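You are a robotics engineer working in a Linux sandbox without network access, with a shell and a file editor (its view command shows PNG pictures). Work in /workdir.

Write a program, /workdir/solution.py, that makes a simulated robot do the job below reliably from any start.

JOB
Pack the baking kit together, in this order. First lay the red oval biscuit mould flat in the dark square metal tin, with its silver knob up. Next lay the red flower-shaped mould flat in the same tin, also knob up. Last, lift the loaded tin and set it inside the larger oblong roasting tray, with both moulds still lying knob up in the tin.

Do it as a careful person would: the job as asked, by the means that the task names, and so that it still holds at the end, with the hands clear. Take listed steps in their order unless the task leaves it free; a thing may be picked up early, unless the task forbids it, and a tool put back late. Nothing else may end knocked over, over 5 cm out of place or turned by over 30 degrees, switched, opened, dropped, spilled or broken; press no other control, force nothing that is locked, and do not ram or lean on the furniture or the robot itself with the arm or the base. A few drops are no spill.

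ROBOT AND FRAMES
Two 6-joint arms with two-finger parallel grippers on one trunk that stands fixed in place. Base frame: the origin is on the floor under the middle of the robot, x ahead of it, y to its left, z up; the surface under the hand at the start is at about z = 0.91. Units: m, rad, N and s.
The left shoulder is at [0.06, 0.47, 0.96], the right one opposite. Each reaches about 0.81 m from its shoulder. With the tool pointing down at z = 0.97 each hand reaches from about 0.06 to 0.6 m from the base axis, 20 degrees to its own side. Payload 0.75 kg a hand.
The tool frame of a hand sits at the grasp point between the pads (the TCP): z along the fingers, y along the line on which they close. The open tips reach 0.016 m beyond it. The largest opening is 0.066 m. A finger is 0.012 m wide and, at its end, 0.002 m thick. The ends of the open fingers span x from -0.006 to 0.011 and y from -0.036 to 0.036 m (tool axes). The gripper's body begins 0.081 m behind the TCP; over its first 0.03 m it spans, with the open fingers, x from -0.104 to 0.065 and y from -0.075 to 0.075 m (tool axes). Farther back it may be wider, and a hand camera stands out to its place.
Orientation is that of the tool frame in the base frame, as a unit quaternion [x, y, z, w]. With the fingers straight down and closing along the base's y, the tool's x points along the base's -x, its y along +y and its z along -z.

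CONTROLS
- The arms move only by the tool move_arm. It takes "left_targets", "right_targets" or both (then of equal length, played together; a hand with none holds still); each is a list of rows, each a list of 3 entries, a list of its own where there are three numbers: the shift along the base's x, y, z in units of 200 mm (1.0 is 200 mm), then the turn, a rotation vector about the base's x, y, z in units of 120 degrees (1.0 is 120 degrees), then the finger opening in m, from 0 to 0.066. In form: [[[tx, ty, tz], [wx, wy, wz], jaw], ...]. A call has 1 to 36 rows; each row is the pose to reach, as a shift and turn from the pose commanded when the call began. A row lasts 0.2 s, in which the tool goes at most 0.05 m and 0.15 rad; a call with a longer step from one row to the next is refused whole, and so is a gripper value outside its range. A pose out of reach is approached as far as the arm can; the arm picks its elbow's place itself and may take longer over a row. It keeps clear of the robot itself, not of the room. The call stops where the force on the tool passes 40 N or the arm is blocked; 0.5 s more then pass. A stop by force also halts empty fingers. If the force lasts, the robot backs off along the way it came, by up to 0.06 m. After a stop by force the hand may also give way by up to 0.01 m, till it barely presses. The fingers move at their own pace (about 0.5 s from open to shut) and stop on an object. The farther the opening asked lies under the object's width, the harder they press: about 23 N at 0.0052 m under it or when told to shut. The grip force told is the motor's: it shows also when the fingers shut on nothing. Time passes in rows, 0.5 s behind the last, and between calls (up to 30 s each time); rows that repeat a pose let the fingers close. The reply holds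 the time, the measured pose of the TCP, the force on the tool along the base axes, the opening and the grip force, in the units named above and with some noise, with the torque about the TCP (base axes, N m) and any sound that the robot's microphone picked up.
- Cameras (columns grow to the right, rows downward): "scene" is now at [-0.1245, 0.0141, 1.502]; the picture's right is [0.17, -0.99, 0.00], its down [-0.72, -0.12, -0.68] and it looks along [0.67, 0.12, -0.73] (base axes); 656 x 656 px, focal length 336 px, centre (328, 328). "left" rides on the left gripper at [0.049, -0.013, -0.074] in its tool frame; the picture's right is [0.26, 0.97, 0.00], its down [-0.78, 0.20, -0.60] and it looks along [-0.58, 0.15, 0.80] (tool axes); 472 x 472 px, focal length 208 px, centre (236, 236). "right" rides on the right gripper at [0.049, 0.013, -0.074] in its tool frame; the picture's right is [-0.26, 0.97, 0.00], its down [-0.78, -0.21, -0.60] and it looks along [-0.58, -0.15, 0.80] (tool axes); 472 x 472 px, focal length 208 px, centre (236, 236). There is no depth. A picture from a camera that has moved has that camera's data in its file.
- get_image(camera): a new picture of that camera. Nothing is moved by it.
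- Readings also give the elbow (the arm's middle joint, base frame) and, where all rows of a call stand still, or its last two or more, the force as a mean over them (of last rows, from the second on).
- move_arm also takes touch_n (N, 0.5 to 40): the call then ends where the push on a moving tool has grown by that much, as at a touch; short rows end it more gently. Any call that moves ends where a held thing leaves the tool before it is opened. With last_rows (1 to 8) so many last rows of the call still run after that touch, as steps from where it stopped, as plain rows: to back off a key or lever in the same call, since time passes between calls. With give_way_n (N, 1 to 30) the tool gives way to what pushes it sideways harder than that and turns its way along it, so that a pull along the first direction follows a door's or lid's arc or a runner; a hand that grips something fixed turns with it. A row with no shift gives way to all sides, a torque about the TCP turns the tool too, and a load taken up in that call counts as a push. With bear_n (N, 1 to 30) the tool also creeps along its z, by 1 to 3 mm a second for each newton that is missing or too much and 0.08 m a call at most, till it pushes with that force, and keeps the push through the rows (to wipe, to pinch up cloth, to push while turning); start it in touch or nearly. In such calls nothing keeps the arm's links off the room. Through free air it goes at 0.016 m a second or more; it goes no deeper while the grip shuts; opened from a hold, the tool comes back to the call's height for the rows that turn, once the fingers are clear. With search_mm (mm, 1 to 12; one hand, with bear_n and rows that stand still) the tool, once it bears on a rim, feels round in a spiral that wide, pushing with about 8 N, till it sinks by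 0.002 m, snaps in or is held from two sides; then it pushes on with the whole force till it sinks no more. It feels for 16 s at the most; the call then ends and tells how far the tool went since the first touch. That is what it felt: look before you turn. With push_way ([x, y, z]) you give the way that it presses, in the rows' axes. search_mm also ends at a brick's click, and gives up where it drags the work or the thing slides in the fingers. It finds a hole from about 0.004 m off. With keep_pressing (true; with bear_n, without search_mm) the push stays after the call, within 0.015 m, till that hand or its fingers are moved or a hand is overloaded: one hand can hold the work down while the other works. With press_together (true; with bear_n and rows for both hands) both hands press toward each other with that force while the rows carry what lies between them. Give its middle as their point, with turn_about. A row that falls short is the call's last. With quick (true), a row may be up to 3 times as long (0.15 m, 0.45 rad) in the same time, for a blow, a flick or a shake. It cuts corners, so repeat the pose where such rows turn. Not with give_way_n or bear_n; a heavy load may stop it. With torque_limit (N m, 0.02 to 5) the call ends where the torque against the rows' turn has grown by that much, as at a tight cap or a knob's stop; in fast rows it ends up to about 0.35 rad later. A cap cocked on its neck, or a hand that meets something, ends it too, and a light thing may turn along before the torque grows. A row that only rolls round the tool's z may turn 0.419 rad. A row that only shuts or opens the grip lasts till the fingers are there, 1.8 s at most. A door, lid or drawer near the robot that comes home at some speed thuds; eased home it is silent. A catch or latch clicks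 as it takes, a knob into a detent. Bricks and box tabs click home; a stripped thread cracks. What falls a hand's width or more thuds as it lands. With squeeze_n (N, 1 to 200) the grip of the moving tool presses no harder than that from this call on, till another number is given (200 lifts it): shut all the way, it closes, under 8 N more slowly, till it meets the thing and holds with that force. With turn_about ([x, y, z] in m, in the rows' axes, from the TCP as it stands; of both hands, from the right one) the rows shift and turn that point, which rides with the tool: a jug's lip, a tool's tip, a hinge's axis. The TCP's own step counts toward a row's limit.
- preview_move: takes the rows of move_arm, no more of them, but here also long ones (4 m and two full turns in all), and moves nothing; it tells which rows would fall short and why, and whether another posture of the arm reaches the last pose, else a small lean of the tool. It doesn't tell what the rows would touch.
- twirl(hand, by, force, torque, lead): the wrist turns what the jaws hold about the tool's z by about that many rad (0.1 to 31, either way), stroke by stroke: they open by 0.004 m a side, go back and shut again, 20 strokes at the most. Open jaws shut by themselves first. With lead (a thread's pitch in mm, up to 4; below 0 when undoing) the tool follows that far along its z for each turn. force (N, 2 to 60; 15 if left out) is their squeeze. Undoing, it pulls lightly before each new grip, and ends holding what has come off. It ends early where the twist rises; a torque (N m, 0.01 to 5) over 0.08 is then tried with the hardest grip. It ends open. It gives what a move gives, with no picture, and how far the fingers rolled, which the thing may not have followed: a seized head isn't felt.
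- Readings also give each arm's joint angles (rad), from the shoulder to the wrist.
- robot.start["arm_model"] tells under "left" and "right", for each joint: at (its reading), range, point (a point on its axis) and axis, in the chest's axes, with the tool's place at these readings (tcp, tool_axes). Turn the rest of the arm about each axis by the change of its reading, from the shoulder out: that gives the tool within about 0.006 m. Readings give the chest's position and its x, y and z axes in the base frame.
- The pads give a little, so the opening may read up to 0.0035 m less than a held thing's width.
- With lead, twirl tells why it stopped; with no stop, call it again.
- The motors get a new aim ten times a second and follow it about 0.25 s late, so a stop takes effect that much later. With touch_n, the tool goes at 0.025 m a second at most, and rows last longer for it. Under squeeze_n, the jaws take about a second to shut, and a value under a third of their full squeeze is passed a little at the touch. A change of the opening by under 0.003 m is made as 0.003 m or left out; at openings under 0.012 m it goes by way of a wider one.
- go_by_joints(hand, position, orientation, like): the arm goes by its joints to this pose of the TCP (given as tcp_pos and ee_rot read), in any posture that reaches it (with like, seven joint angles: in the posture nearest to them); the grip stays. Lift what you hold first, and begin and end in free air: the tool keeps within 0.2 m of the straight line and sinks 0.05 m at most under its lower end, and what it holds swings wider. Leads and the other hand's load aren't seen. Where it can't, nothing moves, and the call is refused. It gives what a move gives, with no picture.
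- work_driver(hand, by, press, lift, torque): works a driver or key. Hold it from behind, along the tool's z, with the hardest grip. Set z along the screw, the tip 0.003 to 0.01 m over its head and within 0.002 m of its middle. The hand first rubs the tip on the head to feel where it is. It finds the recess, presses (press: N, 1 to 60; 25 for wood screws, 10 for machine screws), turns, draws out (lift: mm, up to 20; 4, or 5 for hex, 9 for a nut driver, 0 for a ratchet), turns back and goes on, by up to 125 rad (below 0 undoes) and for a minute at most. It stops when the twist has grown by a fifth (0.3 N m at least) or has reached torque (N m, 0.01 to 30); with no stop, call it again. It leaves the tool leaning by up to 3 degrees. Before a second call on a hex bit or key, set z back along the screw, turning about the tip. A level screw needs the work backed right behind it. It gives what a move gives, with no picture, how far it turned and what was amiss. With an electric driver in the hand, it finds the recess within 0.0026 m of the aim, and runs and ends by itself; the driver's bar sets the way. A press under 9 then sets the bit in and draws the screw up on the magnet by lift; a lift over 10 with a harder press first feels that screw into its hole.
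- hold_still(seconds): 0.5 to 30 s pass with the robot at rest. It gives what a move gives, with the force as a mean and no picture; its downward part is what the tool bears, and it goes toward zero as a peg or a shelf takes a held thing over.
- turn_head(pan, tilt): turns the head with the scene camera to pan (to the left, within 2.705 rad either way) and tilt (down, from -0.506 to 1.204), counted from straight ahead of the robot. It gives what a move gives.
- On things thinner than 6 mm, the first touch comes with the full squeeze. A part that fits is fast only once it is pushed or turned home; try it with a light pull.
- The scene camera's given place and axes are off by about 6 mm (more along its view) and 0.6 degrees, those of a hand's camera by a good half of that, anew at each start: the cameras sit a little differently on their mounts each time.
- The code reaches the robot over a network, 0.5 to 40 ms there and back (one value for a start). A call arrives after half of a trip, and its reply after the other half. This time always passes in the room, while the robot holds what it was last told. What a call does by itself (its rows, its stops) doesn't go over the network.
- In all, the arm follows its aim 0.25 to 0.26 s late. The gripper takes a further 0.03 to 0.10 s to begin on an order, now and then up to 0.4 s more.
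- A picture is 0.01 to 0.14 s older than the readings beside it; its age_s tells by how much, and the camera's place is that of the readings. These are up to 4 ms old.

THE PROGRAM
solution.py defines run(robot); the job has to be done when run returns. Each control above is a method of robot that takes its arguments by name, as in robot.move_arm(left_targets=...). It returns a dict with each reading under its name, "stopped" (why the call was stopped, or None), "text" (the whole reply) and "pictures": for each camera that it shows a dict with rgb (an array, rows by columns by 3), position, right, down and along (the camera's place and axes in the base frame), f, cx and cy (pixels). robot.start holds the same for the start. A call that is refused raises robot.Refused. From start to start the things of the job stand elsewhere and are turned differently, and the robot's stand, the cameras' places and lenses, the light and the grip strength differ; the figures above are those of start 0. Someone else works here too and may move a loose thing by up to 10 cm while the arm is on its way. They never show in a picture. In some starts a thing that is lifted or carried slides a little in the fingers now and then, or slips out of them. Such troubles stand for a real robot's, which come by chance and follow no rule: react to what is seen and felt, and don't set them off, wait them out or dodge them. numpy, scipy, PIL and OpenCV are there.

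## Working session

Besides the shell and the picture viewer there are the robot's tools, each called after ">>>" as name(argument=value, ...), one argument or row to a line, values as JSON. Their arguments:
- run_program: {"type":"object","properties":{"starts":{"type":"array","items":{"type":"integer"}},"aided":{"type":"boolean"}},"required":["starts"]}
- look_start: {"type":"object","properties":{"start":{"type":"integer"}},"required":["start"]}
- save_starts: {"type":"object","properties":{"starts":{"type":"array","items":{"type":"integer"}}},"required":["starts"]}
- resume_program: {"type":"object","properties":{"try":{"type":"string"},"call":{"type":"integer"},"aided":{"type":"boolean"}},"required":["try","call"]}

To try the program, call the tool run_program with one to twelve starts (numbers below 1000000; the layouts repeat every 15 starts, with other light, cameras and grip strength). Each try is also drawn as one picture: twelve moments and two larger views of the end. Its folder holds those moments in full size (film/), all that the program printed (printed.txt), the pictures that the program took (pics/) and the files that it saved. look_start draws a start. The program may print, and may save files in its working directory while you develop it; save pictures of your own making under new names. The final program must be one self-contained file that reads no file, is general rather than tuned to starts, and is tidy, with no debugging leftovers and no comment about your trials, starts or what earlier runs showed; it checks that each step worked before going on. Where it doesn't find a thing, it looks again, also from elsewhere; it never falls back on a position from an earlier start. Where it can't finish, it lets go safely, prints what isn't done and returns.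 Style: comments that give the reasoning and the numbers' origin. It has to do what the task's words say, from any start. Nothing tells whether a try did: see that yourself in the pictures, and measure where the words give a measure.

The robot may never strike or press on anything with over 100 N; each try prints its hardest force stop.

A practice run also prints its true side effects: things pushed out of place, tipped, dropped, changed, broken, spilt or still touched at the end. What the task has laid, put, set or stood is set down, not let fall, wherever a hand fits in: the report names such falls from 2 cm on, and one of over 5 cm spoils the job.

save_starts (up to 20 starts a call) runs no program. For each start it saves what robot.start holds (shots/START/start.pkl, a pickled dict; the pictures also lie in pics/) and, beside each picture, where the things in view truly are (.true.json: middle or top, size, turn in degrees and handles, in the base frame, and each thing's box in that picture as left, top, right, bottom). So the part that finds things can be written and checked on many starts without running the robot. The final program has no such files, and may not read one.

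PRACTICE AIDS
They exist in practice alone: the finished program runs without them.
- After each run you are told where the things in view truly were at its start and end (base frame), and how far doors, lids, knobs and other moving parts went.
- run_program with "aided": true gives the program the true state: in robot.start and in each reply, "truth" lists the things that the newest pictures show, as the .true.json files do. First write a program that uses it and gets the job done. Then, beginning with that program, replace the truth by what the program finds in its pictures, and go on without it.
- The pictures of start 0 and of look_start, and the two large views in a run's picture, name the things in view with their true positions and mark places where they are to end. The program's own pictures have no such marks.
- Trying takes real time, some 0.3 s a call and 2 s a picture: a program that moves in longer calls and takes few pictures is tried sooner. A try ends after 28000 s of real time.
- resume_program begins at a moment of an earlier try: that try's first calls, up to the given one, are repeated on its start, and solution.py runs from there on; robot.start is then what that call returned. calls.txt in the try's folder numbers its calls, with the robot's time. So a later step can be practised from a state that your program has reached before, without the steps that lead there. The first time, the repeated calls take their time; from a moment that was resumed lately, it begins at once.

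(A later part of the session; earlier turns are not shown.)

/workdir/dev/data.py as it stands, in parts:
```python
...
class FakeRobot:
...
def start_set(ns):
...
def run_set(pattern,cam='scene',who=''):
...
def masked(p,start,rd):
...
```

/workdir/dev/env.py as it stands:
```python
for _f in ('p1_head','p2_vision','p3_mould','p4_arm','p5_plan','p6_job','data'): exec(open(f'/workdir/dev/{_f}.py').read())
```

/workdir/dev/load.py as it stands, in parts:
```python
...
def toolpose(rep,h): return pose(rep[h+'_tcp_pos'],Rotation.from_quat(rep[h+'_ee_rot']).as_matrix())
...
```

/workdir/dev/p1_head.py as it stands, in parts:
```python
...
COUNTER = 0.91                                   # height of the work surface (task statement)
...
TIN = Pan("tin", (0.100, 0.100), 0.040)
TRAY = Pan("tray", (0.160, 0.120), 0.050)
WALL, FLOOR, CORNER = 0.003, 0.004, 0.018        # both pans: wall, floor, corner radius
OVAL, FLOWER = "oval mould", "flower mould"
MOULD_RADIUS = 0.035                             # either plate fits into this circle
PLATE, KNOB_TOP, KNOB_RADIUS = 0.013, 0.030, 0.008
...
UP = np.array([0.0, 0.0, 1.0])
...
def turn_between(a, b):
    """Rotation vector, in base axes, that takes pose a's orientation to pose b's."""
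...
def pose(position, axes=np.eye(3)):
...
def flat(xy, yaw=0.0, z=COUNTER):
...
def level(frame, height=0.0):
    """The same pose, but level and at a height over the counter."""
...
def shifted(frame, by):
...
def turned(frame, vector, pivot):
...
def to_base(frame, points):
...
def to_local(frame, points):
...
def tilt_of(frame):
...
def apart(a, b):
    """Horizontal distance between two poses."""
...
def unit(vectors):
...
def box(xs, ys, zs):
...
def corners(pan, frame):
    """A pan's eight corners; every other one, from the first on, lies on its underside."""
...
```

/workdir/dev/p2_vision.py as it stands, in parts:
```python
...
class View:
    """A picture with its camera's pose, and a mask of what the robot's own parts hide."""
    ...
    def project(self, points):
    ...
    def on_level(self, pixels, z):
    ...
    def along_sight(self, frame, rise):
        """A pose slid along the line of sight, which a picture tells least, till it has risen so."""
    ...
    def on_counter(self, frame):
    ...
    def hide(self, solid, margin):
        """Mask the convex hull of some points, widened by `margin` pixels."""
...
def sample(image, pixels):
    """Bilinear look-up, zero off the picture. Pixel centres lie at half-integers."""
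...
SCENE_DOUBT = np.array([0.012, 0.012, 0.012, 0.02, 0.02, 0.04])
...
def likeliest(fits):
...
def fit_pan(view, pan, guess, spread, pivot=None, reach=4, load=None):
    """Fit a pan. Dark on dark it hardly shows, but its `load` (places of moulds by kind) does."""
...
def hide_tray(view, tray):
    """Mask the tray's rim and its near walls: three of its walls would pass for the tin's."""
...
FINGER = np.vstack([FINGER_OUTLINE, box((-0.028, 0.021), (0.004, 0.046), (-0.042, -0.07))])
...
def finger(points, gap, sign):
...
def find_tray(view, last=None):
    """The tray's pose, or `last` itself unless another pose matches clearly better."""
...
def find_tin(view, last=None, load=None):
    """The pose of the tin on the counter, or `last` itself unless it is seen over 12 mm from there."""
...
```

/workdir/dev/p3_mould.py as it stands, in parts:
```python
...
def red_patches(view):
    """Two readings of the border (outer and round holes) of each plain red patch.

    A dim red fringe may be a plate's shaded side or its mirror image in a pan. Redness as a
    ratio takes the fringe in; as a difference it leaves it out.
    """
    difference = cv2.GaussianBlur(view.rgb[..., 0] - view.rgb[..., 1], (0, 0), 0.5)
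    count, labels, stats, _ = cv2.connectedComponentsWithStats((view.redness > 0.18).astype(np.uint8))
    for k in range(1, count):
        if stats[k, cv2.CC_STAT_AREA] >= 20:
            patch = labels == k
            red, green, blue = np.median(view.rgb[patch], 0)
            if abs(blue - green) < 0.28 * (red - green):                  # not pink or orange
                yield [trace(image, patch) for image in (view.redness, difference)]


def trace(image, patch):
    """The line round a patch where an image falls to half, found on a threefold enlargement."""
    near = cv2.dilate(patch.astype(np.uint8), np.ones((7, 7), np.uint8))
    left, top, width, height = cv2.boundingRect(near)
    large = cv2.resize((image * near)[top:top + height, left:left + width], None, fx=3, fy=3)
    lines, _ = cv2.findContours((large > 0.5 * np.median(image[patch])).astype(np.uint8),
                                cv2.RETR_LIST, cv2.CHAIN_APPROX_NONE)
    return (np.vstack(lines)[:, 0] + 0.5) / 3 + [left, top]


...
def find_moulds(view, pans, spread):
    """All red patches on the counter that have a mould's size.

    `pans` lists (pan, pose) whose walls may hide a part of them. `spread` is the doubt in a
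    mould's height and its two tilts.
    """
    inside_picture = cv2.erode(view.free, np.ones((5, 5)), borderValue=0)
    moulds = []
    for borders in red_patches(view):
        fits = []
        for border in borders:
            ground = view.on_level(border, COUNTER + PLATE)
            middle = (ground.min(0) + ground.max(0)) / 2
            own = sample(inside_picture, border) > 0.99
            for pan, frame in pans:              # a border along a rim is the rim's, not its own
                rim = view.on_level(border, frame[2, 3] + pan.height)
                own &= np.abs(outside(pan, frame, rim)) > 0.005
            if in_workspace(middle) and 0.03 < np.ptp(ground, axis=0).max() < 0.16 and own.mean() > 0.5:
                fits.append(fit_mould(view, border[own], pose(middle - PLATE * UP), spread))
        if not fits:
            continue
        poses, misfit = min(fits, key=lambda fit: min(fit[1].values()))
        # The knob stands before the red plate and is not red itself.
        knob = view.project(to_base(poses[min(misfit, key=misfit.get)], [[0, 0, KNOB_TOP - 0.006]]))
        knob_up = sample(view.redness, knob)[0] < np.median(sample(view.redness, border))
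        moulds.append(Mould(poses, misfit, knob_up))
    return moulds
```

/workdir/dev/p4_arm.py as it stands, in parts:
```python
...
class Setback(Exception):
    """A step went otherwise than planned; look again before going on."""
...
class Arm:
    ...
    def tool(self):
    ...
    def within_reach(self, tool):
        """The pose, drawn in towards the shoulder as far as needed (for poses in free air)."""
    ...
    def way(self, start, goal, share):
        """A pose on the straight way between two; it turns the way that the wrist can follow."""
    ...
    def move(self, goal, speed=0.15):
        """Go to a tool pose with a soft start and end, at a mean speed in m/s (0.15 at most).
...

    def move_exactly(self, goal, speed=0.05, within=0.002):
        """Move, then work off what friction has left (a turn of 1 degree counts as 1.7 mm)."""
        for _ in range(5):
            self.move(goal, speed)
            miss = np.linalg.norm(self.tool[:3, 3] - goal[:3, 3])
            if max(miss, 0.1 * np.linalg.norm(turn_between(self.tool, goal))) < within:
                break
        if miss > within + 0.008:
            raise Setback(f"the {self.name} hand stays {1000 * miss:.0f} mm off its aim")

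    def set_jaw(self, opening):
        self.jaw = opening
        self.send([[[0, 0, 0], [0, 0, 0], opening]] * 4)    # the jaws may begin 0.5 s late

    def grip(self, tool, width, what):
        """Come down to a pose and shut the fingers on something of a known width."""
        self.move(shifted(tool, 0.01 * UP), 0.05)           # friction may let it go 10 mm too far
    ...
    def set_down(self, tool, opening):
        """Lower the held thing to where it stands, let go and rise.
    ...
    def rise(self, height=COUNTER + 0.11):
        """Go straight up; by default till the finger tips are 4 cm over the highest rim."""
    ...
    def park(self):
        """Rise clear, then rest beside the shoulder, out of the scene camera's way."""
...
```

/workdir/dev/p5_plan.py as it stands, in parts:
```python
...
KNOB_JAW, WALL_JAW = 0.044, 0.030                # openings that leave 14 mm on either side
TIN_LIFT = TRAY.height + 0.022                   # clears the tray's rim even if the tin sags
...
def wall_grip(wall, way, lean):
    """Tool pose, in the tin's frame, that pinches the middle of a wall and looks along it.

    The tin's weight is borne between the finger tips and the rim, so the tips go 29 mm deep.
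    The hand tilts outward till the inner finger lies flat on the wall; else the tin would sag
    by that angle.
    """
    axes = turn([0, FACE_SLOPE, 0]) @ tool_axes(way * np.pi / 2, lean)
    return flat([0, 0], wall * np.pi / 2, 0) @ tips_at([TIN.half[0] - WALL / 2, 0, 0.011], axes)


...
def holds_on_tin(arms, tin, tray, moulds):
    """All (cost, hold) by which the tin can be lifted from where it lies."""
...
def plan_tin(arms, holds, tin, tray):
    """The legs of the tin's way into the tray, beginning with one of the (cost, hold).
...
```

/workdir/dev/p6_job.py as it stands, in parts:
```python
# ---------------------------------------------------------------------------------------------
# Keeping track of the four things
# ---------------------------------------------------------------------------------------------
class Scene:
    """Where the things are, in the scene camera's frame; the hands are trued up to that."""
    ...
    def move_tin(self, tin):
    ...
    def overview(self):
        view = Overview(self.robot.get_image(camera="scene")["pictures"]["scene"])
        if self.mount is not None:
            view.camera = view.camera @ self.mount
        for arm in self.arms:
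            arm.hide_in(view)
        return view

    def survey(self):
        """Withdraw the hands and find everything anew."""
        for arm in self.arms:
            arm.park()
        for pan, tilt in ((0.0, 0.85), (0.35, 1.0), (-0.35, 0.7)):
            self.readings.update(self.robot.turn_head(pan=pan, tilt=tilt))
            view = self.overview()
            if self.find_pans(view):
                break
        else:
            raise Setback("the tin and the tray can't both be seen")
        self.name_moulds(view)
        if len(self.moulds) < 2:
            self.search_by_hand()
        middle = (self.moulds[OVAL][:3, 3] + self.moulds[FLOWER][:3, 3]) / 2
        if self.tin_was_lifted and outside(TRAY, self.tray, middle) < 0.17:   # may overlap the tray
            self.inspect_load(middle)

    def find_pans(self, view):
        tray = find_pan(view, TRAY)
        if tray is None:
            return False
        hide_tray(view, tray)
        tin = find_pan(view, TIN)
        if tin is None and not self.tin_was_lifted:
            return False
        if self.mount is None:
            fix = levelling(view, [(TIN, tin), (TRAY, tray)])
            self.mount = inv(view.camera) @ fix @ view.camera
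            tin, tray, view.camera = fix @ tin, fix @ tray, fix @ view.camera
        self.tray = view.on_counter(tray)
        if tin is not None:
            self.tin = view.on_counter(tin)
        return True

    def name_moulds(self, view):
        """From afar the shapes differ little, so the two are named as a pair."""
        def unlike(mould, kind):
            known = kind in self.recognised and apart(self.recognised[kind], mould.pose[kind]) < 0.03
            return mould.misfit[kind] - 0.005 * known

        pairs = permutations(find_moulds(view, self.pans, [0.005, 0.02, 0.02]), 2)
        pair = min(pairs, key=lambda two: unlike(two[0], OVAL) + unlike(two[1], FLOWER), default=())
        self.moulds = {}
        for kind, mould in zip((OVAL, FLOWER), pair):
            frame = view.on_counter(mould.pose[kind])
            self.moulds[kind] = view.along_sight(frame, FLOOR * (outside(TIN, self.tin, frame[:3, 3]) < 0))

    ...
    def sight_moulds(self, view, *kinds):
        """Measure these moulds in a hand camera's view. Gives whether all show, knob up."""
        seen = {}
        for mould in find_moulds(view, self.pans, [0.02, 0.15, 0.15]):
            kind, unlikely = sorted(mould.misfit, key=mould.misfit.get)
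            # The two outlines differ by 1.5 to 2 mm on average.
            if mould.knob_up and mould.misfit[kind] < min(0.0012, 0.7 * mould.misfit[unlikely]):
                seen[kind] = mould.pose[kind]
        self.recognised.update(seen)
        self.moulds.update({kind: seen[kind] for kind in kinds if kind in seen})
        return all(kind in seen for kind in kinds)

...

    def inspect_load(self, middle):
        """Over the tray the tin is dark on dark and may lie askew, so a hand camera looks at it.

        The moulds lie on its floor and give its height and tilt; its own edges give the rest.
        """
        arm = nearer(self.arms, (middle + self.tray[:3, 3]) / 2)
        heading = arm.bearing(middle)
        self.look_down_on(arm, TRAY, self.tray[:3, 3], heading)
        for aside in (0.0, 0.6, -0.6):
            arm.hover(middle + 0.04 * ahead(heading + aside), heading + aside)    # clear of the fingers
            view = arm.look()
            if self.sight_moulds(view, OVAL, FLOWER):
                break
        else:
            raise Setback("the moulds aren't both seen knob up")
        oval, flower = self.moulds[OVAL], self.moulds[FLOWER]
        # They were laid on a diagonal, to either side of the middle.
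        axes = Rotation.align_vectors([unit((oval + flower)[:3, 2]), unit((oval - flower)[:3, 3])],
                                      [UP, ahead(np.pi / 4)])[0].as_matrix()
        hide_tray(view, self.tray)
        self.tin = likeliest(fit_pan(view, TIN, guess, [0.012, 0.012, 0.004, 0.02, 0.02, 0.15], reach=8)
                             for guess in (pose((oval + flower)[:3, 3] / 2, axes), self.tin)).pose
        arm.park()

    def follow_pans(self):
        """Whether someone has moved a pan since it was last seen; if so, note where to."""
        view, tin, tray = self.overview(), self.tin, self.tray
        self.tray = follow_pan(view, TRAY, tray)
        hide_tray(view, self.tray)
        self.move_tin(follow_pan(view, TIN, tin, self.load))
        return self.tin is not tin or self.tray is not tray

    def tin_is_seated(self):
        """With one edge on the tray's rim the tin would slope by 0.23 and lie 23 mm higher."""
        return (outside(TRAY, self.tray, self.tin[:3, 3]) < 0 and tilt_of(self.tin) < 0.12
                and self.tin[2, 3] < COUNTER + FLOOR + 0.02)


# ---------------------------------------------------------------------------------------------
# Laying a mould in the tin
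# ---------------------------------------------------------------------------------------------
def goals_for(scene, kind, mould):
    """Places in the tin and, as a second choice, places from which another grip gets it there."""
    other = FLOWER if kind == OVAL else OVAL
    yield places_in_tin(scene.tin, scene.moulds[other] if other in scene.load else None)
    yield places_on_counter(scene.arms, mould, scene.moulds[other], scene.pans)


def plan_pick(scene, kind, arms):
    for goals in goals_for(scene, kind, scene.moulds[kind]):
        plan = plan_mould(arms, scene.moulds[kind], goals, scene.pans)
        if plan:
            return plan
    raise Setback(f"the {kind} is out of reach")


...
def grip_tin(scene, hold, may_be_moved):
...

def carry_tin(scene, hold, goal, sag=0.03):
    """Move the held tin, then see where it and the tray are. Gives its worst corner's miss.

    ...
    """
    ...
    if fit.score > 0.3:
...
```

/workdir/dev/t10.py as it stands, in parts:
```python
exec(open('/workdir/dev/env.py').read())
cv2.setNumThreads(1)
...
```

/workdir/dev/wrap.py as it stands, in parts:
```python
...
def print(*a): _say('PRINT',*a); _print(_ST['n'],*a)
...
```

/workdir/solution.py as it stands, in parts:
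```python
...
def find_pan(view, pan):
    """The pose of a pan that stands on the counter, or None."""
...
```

```bash
cd /workdir; cat > /tmp/e.py <<'EOF'
import sys; sys.path.insert(0,'/workdir/dev'); from ed import *
f='/workdir/dev/p6_job.py'
sub(f,('''        for arm in self.arms:
            arm.park()
        for pan, tilt in''','''        for arm in self.arms:
            arm.park()
        expected = self.tin
        for pan, tilt in'''),
('self.inspect_load(middle)','self.inspect_load(middle, expected)'),
('tray = find_pan(view, TRAY)','tray = find_tray(view)'),
('tin = find_pan(view, TIN)','tin = find_tin(view)'),
('def inspect_load(self, middle):','def inspect_load(self, middle, expected):'))
cut(f,'        oval, flower = self.moulds[OVAL], self.moulds[FLOWER]\n','    def tin_is_seated','''        oval, flower = self.moulds[OVAL], self.moulds[FLOWER]
        middle, normal = (oval + flower)[:3, 3] / 2, unit((oval + flower)[:3, 2])
        x, y = (oval - flower)[:2, 3]
        unslid = flat(middle, np.arctan2(y, x) + np.pi / 4)      # they were laid on a diagonal
        guesses = [turned(level(frame, middle[2] - FLOOR - COUNTER), np.cross(UP, normal), middle)
                   for frame in (unslid, expected, self.tin)]
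        hide_tray(view, self.tray)
        self.tin = likeliest(fit_pan(view, TIN, guess, [0.015, 0.015, 0.004, 0.03, 0.03, 0.15], reach=8)
                             for guess in guesses).pose
        arm.park()

    def follow_tray(self, view):
        """Note where the tray is, if someone has moved it; then mask it in the view."""
        unmasked = view.free.copy()
        view.hide(corners(TIN, self.tin), 5)
        tray = find_tray(view, self.tray)
        if tray is not self.tray:
            self.tray = view.on_counter(tray)
        view.free = unmasked
        hide_tray(view, self.tray)

    def follow_pans(self):
        """Whether someone has moved a pan since it was last seen; if so, note where to."""
        view, tin, tray = self.overview(), self.tin, self.tray
        self.follow_tray(view)
        seen = find_tin(view, tin, self.load)
        if seen is not tin:
            self.move_tin(view.on_counter(seen))
        return self.tin is not tin or self.tray is not tray

    def fit_held_tin(self, arm, sag):
        """Look at the tray and at the tin in a hand, in which it may have tipped by `sag`."""
        view = self.overview()
        self.follow_tray(view)
        grip = arm.tool[:3, 3]
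        fit = fit_pan(view, TIN, self.tin, [0.005, 0.005, 0.003, sag, sag, 0.03], grip, load=self.load)
        if fit.score < 0.4:
            return self.tin
        # The picture gives the line of sight; the height at the grip is better known from the arm.
        return view.along_sight(fit.pose, (grip - to_base(fit.pose, to_local(self.tin, grip)))[2])

''')
cut(f,'def carry_tin','# ---------------------------------------------------------------------------------------------\n# The job','''def move_tin(scene, arm, goal):
    held = inv(arm.tool) @ scene.tin
    try:
        arm.move_exactly(arm.within_reach(goal @ inv(held)), 0.08, 0.005)
    finally:                                     # if it slips out, it comes down about there
        scene.move_tin(arm.tool @ held)


def carry_tin(scene, arm, goal, sag=0.03):
    """Move the held tin, then see where it and the tray are. Gives its worst corner's miss."""
    move_tin(scene, arm, goal)
    scene.move_tin(scene.fit_held_tin(arm, sag))
    return np.abs(corners(TIN, scene.tin) - corners(TIN, goal)).max()


def lift_tin(scene, arm):
    carry_tin(scene, arm, shifted(scene.tin, (COUNTER + TIN_LIFT - scene.tin[2, 3]) * UP), sag=0.07)
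    if tilt_of(scene.tin) > 0.05:                # that would use up half of the clearance
        carry_tin(scene, arm, level(scene.tin, TIN_LIFT))


def hand_over(scene, giver, hold):
    taker = hold.arm
    grip_tin(scene, hold, may_be_moved=False)
    held = inv(taker.tool) @ scene.tin
    taker.support = level(scene.tin) @ inv(held)
    taker.move(shifted(taker.tool, 0.015 * UP), 0.05)       # the load makes an arm sink that far
    giver.set_jaw(WALL_JAW)
    giver.rise(giver.tool[2, 3] + 0.06)
    giver.park()
    scene.move_tin(taker.tool @ held)


def lower_tin(scene, arm, seat):
    """Lower the tin into the tray and let go. Gives False, and keeps hold, if it catches on the way."""
    tray, gap = scene.tray, arm.gap
    move_tin(scene, arm, shifted(seat, 0.015 * UP))
    # An edge on the rim would by now tip the tin by 0.15 and lever the fingers 1 to 2 mm apart.
    if tilt_of(scene.fit_held_tin(arm, 0.07)) > 0.1 or arm.gap > gap + 0.0008 or scene.tray is not tray:
        return False
    arm.set_down(shifted(seat, -0.003 * UP) @ inv(scene.tin) @ arm.tool, 0.02)
    return True


def set_tin(scene):
    holds = holds_on_tin(scene.arms, scene.tin, scene.tray, scene.moulds.values())
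    hold = plan_tin(scene.arms, holds, scene.tin, scene.tray)[0].hold
    grip_tin(scene, hold, may_be_moved=True)
    scene.tin_was_lifted = True
    for _ in range(6):
        lift_tin(scene, hold.arm)
        tray = scene.tray
        leg, *later = plan_tin(scene.arms, [(0, hold)], scene.tin, tray)
        for _ in range(4):
            miss = carry_tin(scene, hold.arm, level(leg.goal, TIN_LIFT))
            if miss < (0.015 if later else 0.007) or scene.tray is not tray:
                break
        if later:
            giver, hold = hold.arm, later[0].hold
            hand_over(scene, giver, hold)
        elif scene.tray is tray and lower_tin(scene, hold.arm, leg.goal):
            return True
    raise Setback("the tin doesn't go into the tray")


''')
f='/workdir/dev/p4_arm.py'
cut(f,'    def move_exactly','    def set_jaw','''    def move_exactly(self, goal, speed=0.05, within=0.002):
        """Move, then work off what friction has left (a turn of 1 degree counts as 1.7 mm)."""
        lags = []
        for _ in range(5):
            self.move(goal, speed)
            lags.append([(self.tool - goal)[:3, 3], turn_between(goal, self.tool)])
            miss, twist = np.linalg.norm(lags[-1], axis=1)
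            if max(miss, 0.1 * twist) < within:
                break
        if miss > within + 0.008:
            # Something is in the way. Take the corrections back, or the hand would leap once free.
            shift, twist = np.sum(lags[:-1], 0)
            self.move(shifted(turned(self.tool, twist, self.tool[:3, 3]), shift), speed)
            raise Setback(f"the {self.name} hand stays {1000 * miss:.0f} mm off its aim")

''')
f='/workdir/dev/p5_plan.py'
sub(f,('so the tips go 29 mm deep.','so the tips go down to\n    just over its rounded foot.'),('WALL / 2, 0, 0.011]','WALL / 2, 0, 0.013]'))
sub(f,('''just over its rounded foot.
    The hand tilts outward till the inner finger lies flat on the wall; else the tin would sag
    by that angle.''','''just over its rounded foot. The hand tilts outward till the inner finger lies flat on the
    wall; else the tin would sag by that angle.'''))
f='/workdir/dev/p3_mould.py'
cut(f,'    difference = cv2.Gauss','def trace','''    red, green, blue = np.moveaxis(view.rgb, -1, 0)
    difference = cv2.GaussianBlur(red - green, (0, 0), 0.5)
    pink = cv2.GaussianBlur(np.log((blue + 20) / (green + 20)) - 0.4 * view.redness, (0, 0), 1) > 0
    count, labels, stats, _ = cv2.connectedComponentsWithStats(np.uint8((view.redness > 0.18) & ~pink))
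    for k in range(1, count):
        if stats[k, cv2.CC_STAT_AREA] >= 20:
            patch = labels == k
            if abs(np.median((blue - green)[patch])) < 0.28 * np.median(difference[patch]):   # not orange
                yield [trace(image, patch) for image in (view.redness, difference)]


def single_patches(view):
    """The same, but a patch as long as two moulds that touch (0.11 or more) is cut in two."""
    for borders in red_patches(view):
        grounds = [view.on_level(border, COUNTER + PLATE) for border in borders]
        along = np.linalg.eigh(np.cov(grounds[0].T))[1][:, -1]
        low, high = np.percentile(grounds[0] @ along, [0, 100])
        yield borders
        for sign in (1, -1) if 0.105 < high - low < 0.2 else ():
            yield [border[sign * (ground @ along - (low + high) / 2) > 0.003]
                   for border, ground in zip(borders, grounds)]


''')
sub(f,('for borders in red_patches(view):\n        fits = []','for borders in single_patches(view):\n        fits = []'))
EOF
python /tmp/e.py; cat dev/t9.py
```

```text
# re-run mould sighting on logged hand pictures
exec(''.join(open(f).read() for f in sorted(__import__('glob').glob('dev/p[1-6]_*.py')))+open('dev/load.py').read())
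import re
for run in sys.argv[1:]:
    log=pickle.load(open(run+'/log.pkl','rb')); txt=open(run+'/debug.txt').read(); T={}
    want={int(n) for n in re.findall(r'^(\d+) PIC (?:left|right) \S+\n(?:    fit.*\n)?    mould',txt,re.M)}; o=[]
    for n,(name,kw,rep) in enumerate(log):
        upd(T,rep.get('truth'))
        if 'left_tcp_pos' in rep: last=rep
        if n in want and n<125:
            c=kw['camera']; p=dict(rep['pictures'][c]); p['rgb']=cv2.imdecode(p['rgb'],1); v=View(p); tp=toolpose(last,c)
            for s in (1,-1): v.hide(to_base(tp,finger(FINGER,last[c+'_finger_gap'],s)),8)
            for m,m2 in zip(find_moulds(v,[(TIN,T['tin'])],[.02,.15,.15]),find_moulds(v,[(TIN,T['tin'])],[.008,.05,.05])):
                k=min(m.misfit,key=m.misfit.get); o.append(f"{n}{k[0]} {m.misfit[k]*1e3:.2f}/{max(m.misfit.values())*1e3:.1f} z{(m.pose[k]-T[k])[2,3]*1e3:.0f} t{np.degrees(tilt_of(m.pose[k])):.0f} d{np.linalg.norm((m.pose[k]-m2.pose[k])[:3,3])*1e3:.0f}")
    print(run,' | '.join(o))
```

```bash
cd /workdir; cat > /tmp/e.py <<'EOF'
import sys; sys.path.insert(0,'/workdir/dev'); from ed import *
f='/workdir/dev/p6_job.py'
sub(f,('''        pairs = permutations(find_moulds(view, self.pans, [0.005, 0.02, 0.02]), 2)
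''','''        pairs = [(a, b) for a, b in permutations(find_moulds(view, self.pans, [0.005, 0.02, 0.02]), 2)
                 if apart(a.pose[OVAL], b.pose[FLOWER]) > MOULD_RADIUS]
'''),('seen[kind] = mould.pose[kind]','seen.setdefault(kind, mould.pose[kind])'))
EOF
python /tmp/e.py
cat > dev/t12.py <<'EOF'
exec(open('/workdir/dev/env.py').read())
cv2.setNumThreads(1)
from multiprocessing import Pool
items=list(start_set(range(60)))+list(run_set('00[3-9]*',who='survey'))
def one(k):
    name,p,st,rd,T,w=items[k]
    if len(T)<4: return
    v=masked(p,st,rd)
    if not w and min(sample(v.free,v.project(to_base(T[q],box((-.04,.04),(-.04,.04),[.01])))).min() for q in (OVAL,FLOWER))<.5: return
    sc=Scene(FakeRobot(st)); sc.tin,sc.tray=T['tin'],T['tray']
    if apart(sc.tin,sc.tray)>.15: sc.tin=v.on_counter(fit_pan(v,TIN,sc.tin,SCENE_DOUBT).pose)
    sc.name_moulds(v)
    return name,[round(1e3*apart(sc.moulds[q],T[q])) for q in sc.moulds]
R=[r for r in Pool(2).map(one,range(len(items))) if r]
print(len(R),[r for r in R if len(r[1])<2 or max(r[1])>30])
items=[i for i in run_set('00[5-9]*',cam='hand') if 'look_down' not in i[5] and 'mount' not in i[5] and 'grip_tin' not in i[5]]
def two(k):
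    name,p,st,rd,T,w=items[k]
    v=View(p); c=min(('left','right'),key=lambda h:np.linalg.norm(v.eye-rd[h+'_tcp_pos'])); tp=toolpose(rd,c)
    for s in (1,-1): v.hide(to_base(tp,finger(FINGER,rd[c+'_finger_gap'],s)),8)
    sc=Scene(FakeRobot(st)); sc.tin,sc.tray=T['tin'],T['tray']; sc.sight_moulds(v,OVAL,FLOWER)
    return name[2]+name[9:]+w[:1]+w.split('/')[-2][:4]+''.join(' %s%d'%(q[0],1e3*apart(sc.moulds[q],T[q])) for q in sc.moulds)
print(' | '.join(Pool(2).map(two,range(len(items)))))
EOF
export OMP_NUM_THREADS=1 OPENBLAS_NUM_THREADS=1; time python dev/t12.py
```

```text
68 [('006_start0:4', [29, 33]), ('006_start0:34', [26, 33]), ('007_start6:132', [16, 37]), ('007_start6:146', [17, 37]), ('007_start6:179', [14, 52])]
60:10ppack o5 | 60:13ppack o4 | 60:24ppack | 60:30ppack o6 | 60:38ppack f5 | 60:42ppack f4 | 60:48ppack f4 | 60:54ppack o6 f7 | 60:69p_ext f5 | 60:73p_ext f4 | 60:77p_ext f3 | 60:99p_ext | 60:103p_ext o6 | 60:106p_ext o7 | 60:110p_ext | 60:121sinsp o24 | 60:128sinsp o25 | 60:135sinsp o29 | 60:142sinsp o28 | 613:12ppack o6 f8 | 613:16ppack o2 | 613:26ppack | 613:32ppack o1 | 613:42ppack o8 | 613:46ppack o7 | 613:52ppack o8 | 613:59ppack o10 | 613:68ppack f7 | 613:71ppack f4 | 613:77ppack o114 | 613:85ppack o9 f8 | 613:89ppack o10 f4 | 613:95ppack o107 f4 | 613:104ppack o8 f7 | 613:108ppack o6 f5 | 613:114ppack o13 f4 | 613:123ppack o9 f7 | 613:127ppack f6 | 613:134ppack o123 f4 | 613:143ppack o8 f6 | 613:147ppack o9 f5 | 613:153ppack f3 | 62:10ppack o10 f12 | 62:13ppack o9 | 62:25ppack o110 | 62:31ppack o9 | 62:39ppack f7 | 62:43ppack f7 | 62:50ppack | 62:56ppack o7 f9 | 62:71p_ext | 62:75p_ext | 62:97p_ext o54 f28 | 62:100p_ext o53 f19 | 62:105p_ext o42 | 62:116sinsp f9 | 63:10ppack o14 f12 | 63:14ppack o12 | 63:24ppack f15 | 63:30ppack o15 f15 | 63:38ppack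 f16 | 63:45ppack f12 | 63:53ppack | 63:61ppack o8 f15 | 713:12lpick o5 f16 | 713:17lpick o6 | 713:28lpick o4 | 713:33lpick o4 | 713:48llay_ o1 | 713:57lpick f8 | 713:61lpick f4 | 713:76llay_ f11 | 713:128sinsp o15 f16 | 73:10lpick o15 | 73:15lpick o11 | 73:30llay_ o15 f17 | 73:37lpick f15 | 73:42lpick f12 | 73:57llay_ o16 f15 | 73:138ssear o20 f24 | 73:145ssear | 73:148ssear o16 f16 | 73:153sinsp o20 f20 | 73:178ssear o21 f23 | 73:181ssear | 73:184ssear o18 f16 | 73:189sinsp o22 f22 | 73:235ssear | 73:238ssear o2 f2 | 73:241ssear | 73:244ssear | 73:249ssear | 73:252ssear o0 f1 | 73:255ssear | 73:258ssear | 73:263ssear | 73:266ssear o2 f2 | 73:269ssear | 73:272ssear o3 f14 | 73:277sinsp o1 f1 | 73:279sinsp o3 f1 | 73:281sinsp o1 f1 | 73:286ssear | 73:289ssear o2 f2 | 73:292ssear | 73:295ssear | 74:10lpick o8 | 74:15lpick o6 | 74:32llay_ o11 | 74:39lpick f7 | 74:44lpick f4 | 74:58llay_ o10 f13 | 74:118sinsp o4 f4 | 76:10lpick o7 | 76:14lpick o7 | 76:29llay_ o7 f2 | 76:36lpick f5 | 76:40lpick f5 | 76:55llay_ o6 f4 | 76:136sinsp o1 f3 | 76:150sinsp o1 f3 | 76:183sinsp o3 f1
real	0m53.313s
user	1m39.974s
sys	0m1.391s
```

```bash
cd /workdir; ls; ls dev; cat dev/build.sh; wc -l dev/p*.py dev/wrap.py; cat dev/wrap.py
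```

```text
__pycache__
dev
pics
runs
shots
solution.py
start0
summ.py
X.npy
build.sh
data.py
ed.py
env.py
fit_finger.py
fit_finger2.py
fit_finger3.py
fit_finger4.py
fit_mould_geom.py
load.py
marks.py
mount.pkl
old
p1_head.py
p2_vision.py
p3_mould.py
p4_arm.py
p5_plan.py
p6_job.py
probe_lib.py
replay.py
show.sh
t1.py
t10.py
t11.py
t12.py
t2.py
t3.py
t4.py
t5.py
t6.py
t7.py
t8.py
t9.py
viz.py
wrap.py
zoom.py
zt.py
#!/bin/bash
cd /workdir
cat dev/p[1-9]_*.py > solution.py
[ "$1" = final ] || cat dev/wrap.py >> solution.py
python -m py_compile solution.py && wc -l solution.py
  138 dev/p1_head.py
  346 dev/p2_vision.py
  111 dev/p3_mould.py
  244 dev/p4_arm.py
  205 dev/p5_plan.py
  364 dev/p6_job.py
   33 dev/probe_lib.py
   63 dev/wrap.py
 1504 total


# ======== development wrapper ========
import pickle as _pk, time as _tm, traceback as _tb, sys as _sys, os as _os
np.set_printoptions(precision=3,suppress=True,linewidth=220)
_NAMES={'brownie tray':'tin','roasting tray':'tray','oval biscuit mould':'oval mould','flower biscuit mould':'flower mould'}
_T={}; _LOG=[]; _TXT=[]; _IMS={}; _ST={'n':0,'pic':0,'cam':''}
def _say(*a): _TXT.append(' '.join(str(x) for x in a))
def _mm(v): return '['+' '.join('%d'%round(1000*x) for x in v)+']'
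def _dg(v): return '['+' '.join('%.1f'%np.degrees(x) for x in v)+']'
def _upd(things):
    for t in things or []:
        if isinstance(t,dict) and t.get('name') in _NAMES:
            p=t.get('centre') or t.get('top')
            if p: _T[_NAMES[t['name']]]=flat(p,np.radians(t.get('yaw',0)),p[2]-({'tin':.02,'tray':.025}.get(_NAMES[t['name']],.015) if 'centre' in t else .004))
class _Proxy:
    def __init__(s,r): s._r=r; s.start=r.start; s.Refused=r.Refused; _upd(r.start.get('truth')); _LOG.append(('start',{},_pack(r.start)))
    def __getattr__(s,name):
        f=getattr(s._r,name)
        def g(**kw):
            rep=f(**kw); _ST['n']+=1; _upd(rep.get('truth')); _LOG.append((name,kw,_pack(rep)))
            fr=_sys._getframe(1); who=[]
            while fr and fr.f_code.co_name!='run': who.append(fr.f_code.co_name); fr=fr.f_back
            who='/'.join(w for w in who[::-1] if w not in('send','picture','move'))
            if name=='get_image': _ST['pic']=_ST['n']; _ST['cam']=kw['camera']; _IMS[_ST['n']]=np.array(rep['pictures'][kw['camera']]['rgb'],np.uint8); _say(_ST['n'],'PIC',kw['camera'],who)
            elif name=='move_arm':
                h='left' if 'left_targets' in kw else 'right'; r=kw[h+'_targets']
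                _say(_ST['n'],'t%.0f'%rep['time_s'],h[0],who,len(r),'by',_mm(np.array(r[-1][0])*.2),_dg(np.array(r[-1][1])*2.094),'at',_mm(rep[h+'_tcp_pos']),'gap %.1f'%(1e3*rep[h+'_finger_gap']),'F',np.round(rep[h+'_contact_force']).astype(int),rep['stopped'] or '',*[l for l in rep['text'].split('\n') if 'sound' in l.lower() or 'short' in l.lower()])
            return rep
        return g
def _pack(rep):
    d=dict(rep); d['pictures']={c:{**p,'rgb':cv2.imencode('.png',np.asarray(p['rgb'],np.uint8))[1]} for c,p in (rep.get('pictures') or {}).items()}; return d
def _draw(view,P,col):
    im=_IMS.get(_ST['pic'])
    if im is None: return
    for u,v in view.project(P):
        if 0<=u<im.shape[1] and 0<=v<im.shape[0]: im[int(v),int(u)]=col; im[int(v),max(int(u)-1,0)]=col if im.shape[0]<600 else im[int(v),max(int(u)-1,0)]
def _err(name,F):
    if name not in _T: return ''
    return 'err '+_mm(F[:3,3]-_T[name][:3,3])+(' yaw %.1f'%np.degrees(wrap(yaw_of(F)-yaw_of(_T[name]),np.pi/2)) if name in('tin','tray') else '')
_fit_pan=fit_pan
def fit_pan(view,pan,guess,*a,**k):
    f=_fit_pan(view,pan,guess,*a,**k); _say('    fit',pan.name,'%.2f'%f.score,np.round(f.support,2),'at',_mm(f.pose[:3,3]),'yaw %.0f tilt %.1f'%(np.degrees(yaw_of(f.pose)),np.degrees(tilt_of(f.pose))),'moved',_mm(f.pose[:3,3]-guess[:3,3]),_dg(turn_between(guess,f.pose)),_err(pan.name,f.pose))
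    if f.score>.6 or _sys._getframe(1).f_code.co_name[0]!='<': _draw(view,to_base(f.pose,pan_edges(pan,f.pose,view).point[::1 if _ST['cam']!='scene' else 2]),(255,255,0) if pan is TIN else (0,255,255))
    return f
_find_moulds=find_moulds
def find_moulds(view,*a,**k):
    ms=_find_moulds(view,*a,**k)
    for m in ms:
        m=m._replace(pose=m.pose[min(m.misfit,key=m.misfit.get)])
        kind=min((OVAL,FLOWER),key=lambda q:apart(_T[q],m.pose) if q in _T else 9)
        _say('    mould o%.2f f%.2f'%(m.misfit[OVAL]*1e3,m.misfit[FLOWER]*1e3),'up',int(m.knob_up),'at',_mm(m.pose[:3,3]),'tilt %.1f'%np.degrees(tilt_of(m.pose)),kind[:4] if kind in _T else '',_err(kind,m.pose)); _draw(view,to_base(m.pose,np.linspace([0,0,0],[0,0,.03],30)),(0,255,0))
    return ms
_print=print
def print(*a): _say('PRINT',*a); _print(_ST['n'],*a)
_run=run
def run(robot):
    try: _run(_Proxy(robot))
    except Exception: _say(_tb.format_exc()); raise
    finally:
        open('debug.txt','w').write('\n'.join(_TXT)+'\n')
        if getattr(robot,'replay',False) is not True: _pk.dump(_LOG,open('log.pkl','wb'))
        _pk.dump({n:cv2.imencode('.jpg',im[...,::-1],[1,92])[1] for n,im in _IMS.items()},open('marks.pkl','wb'))
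```

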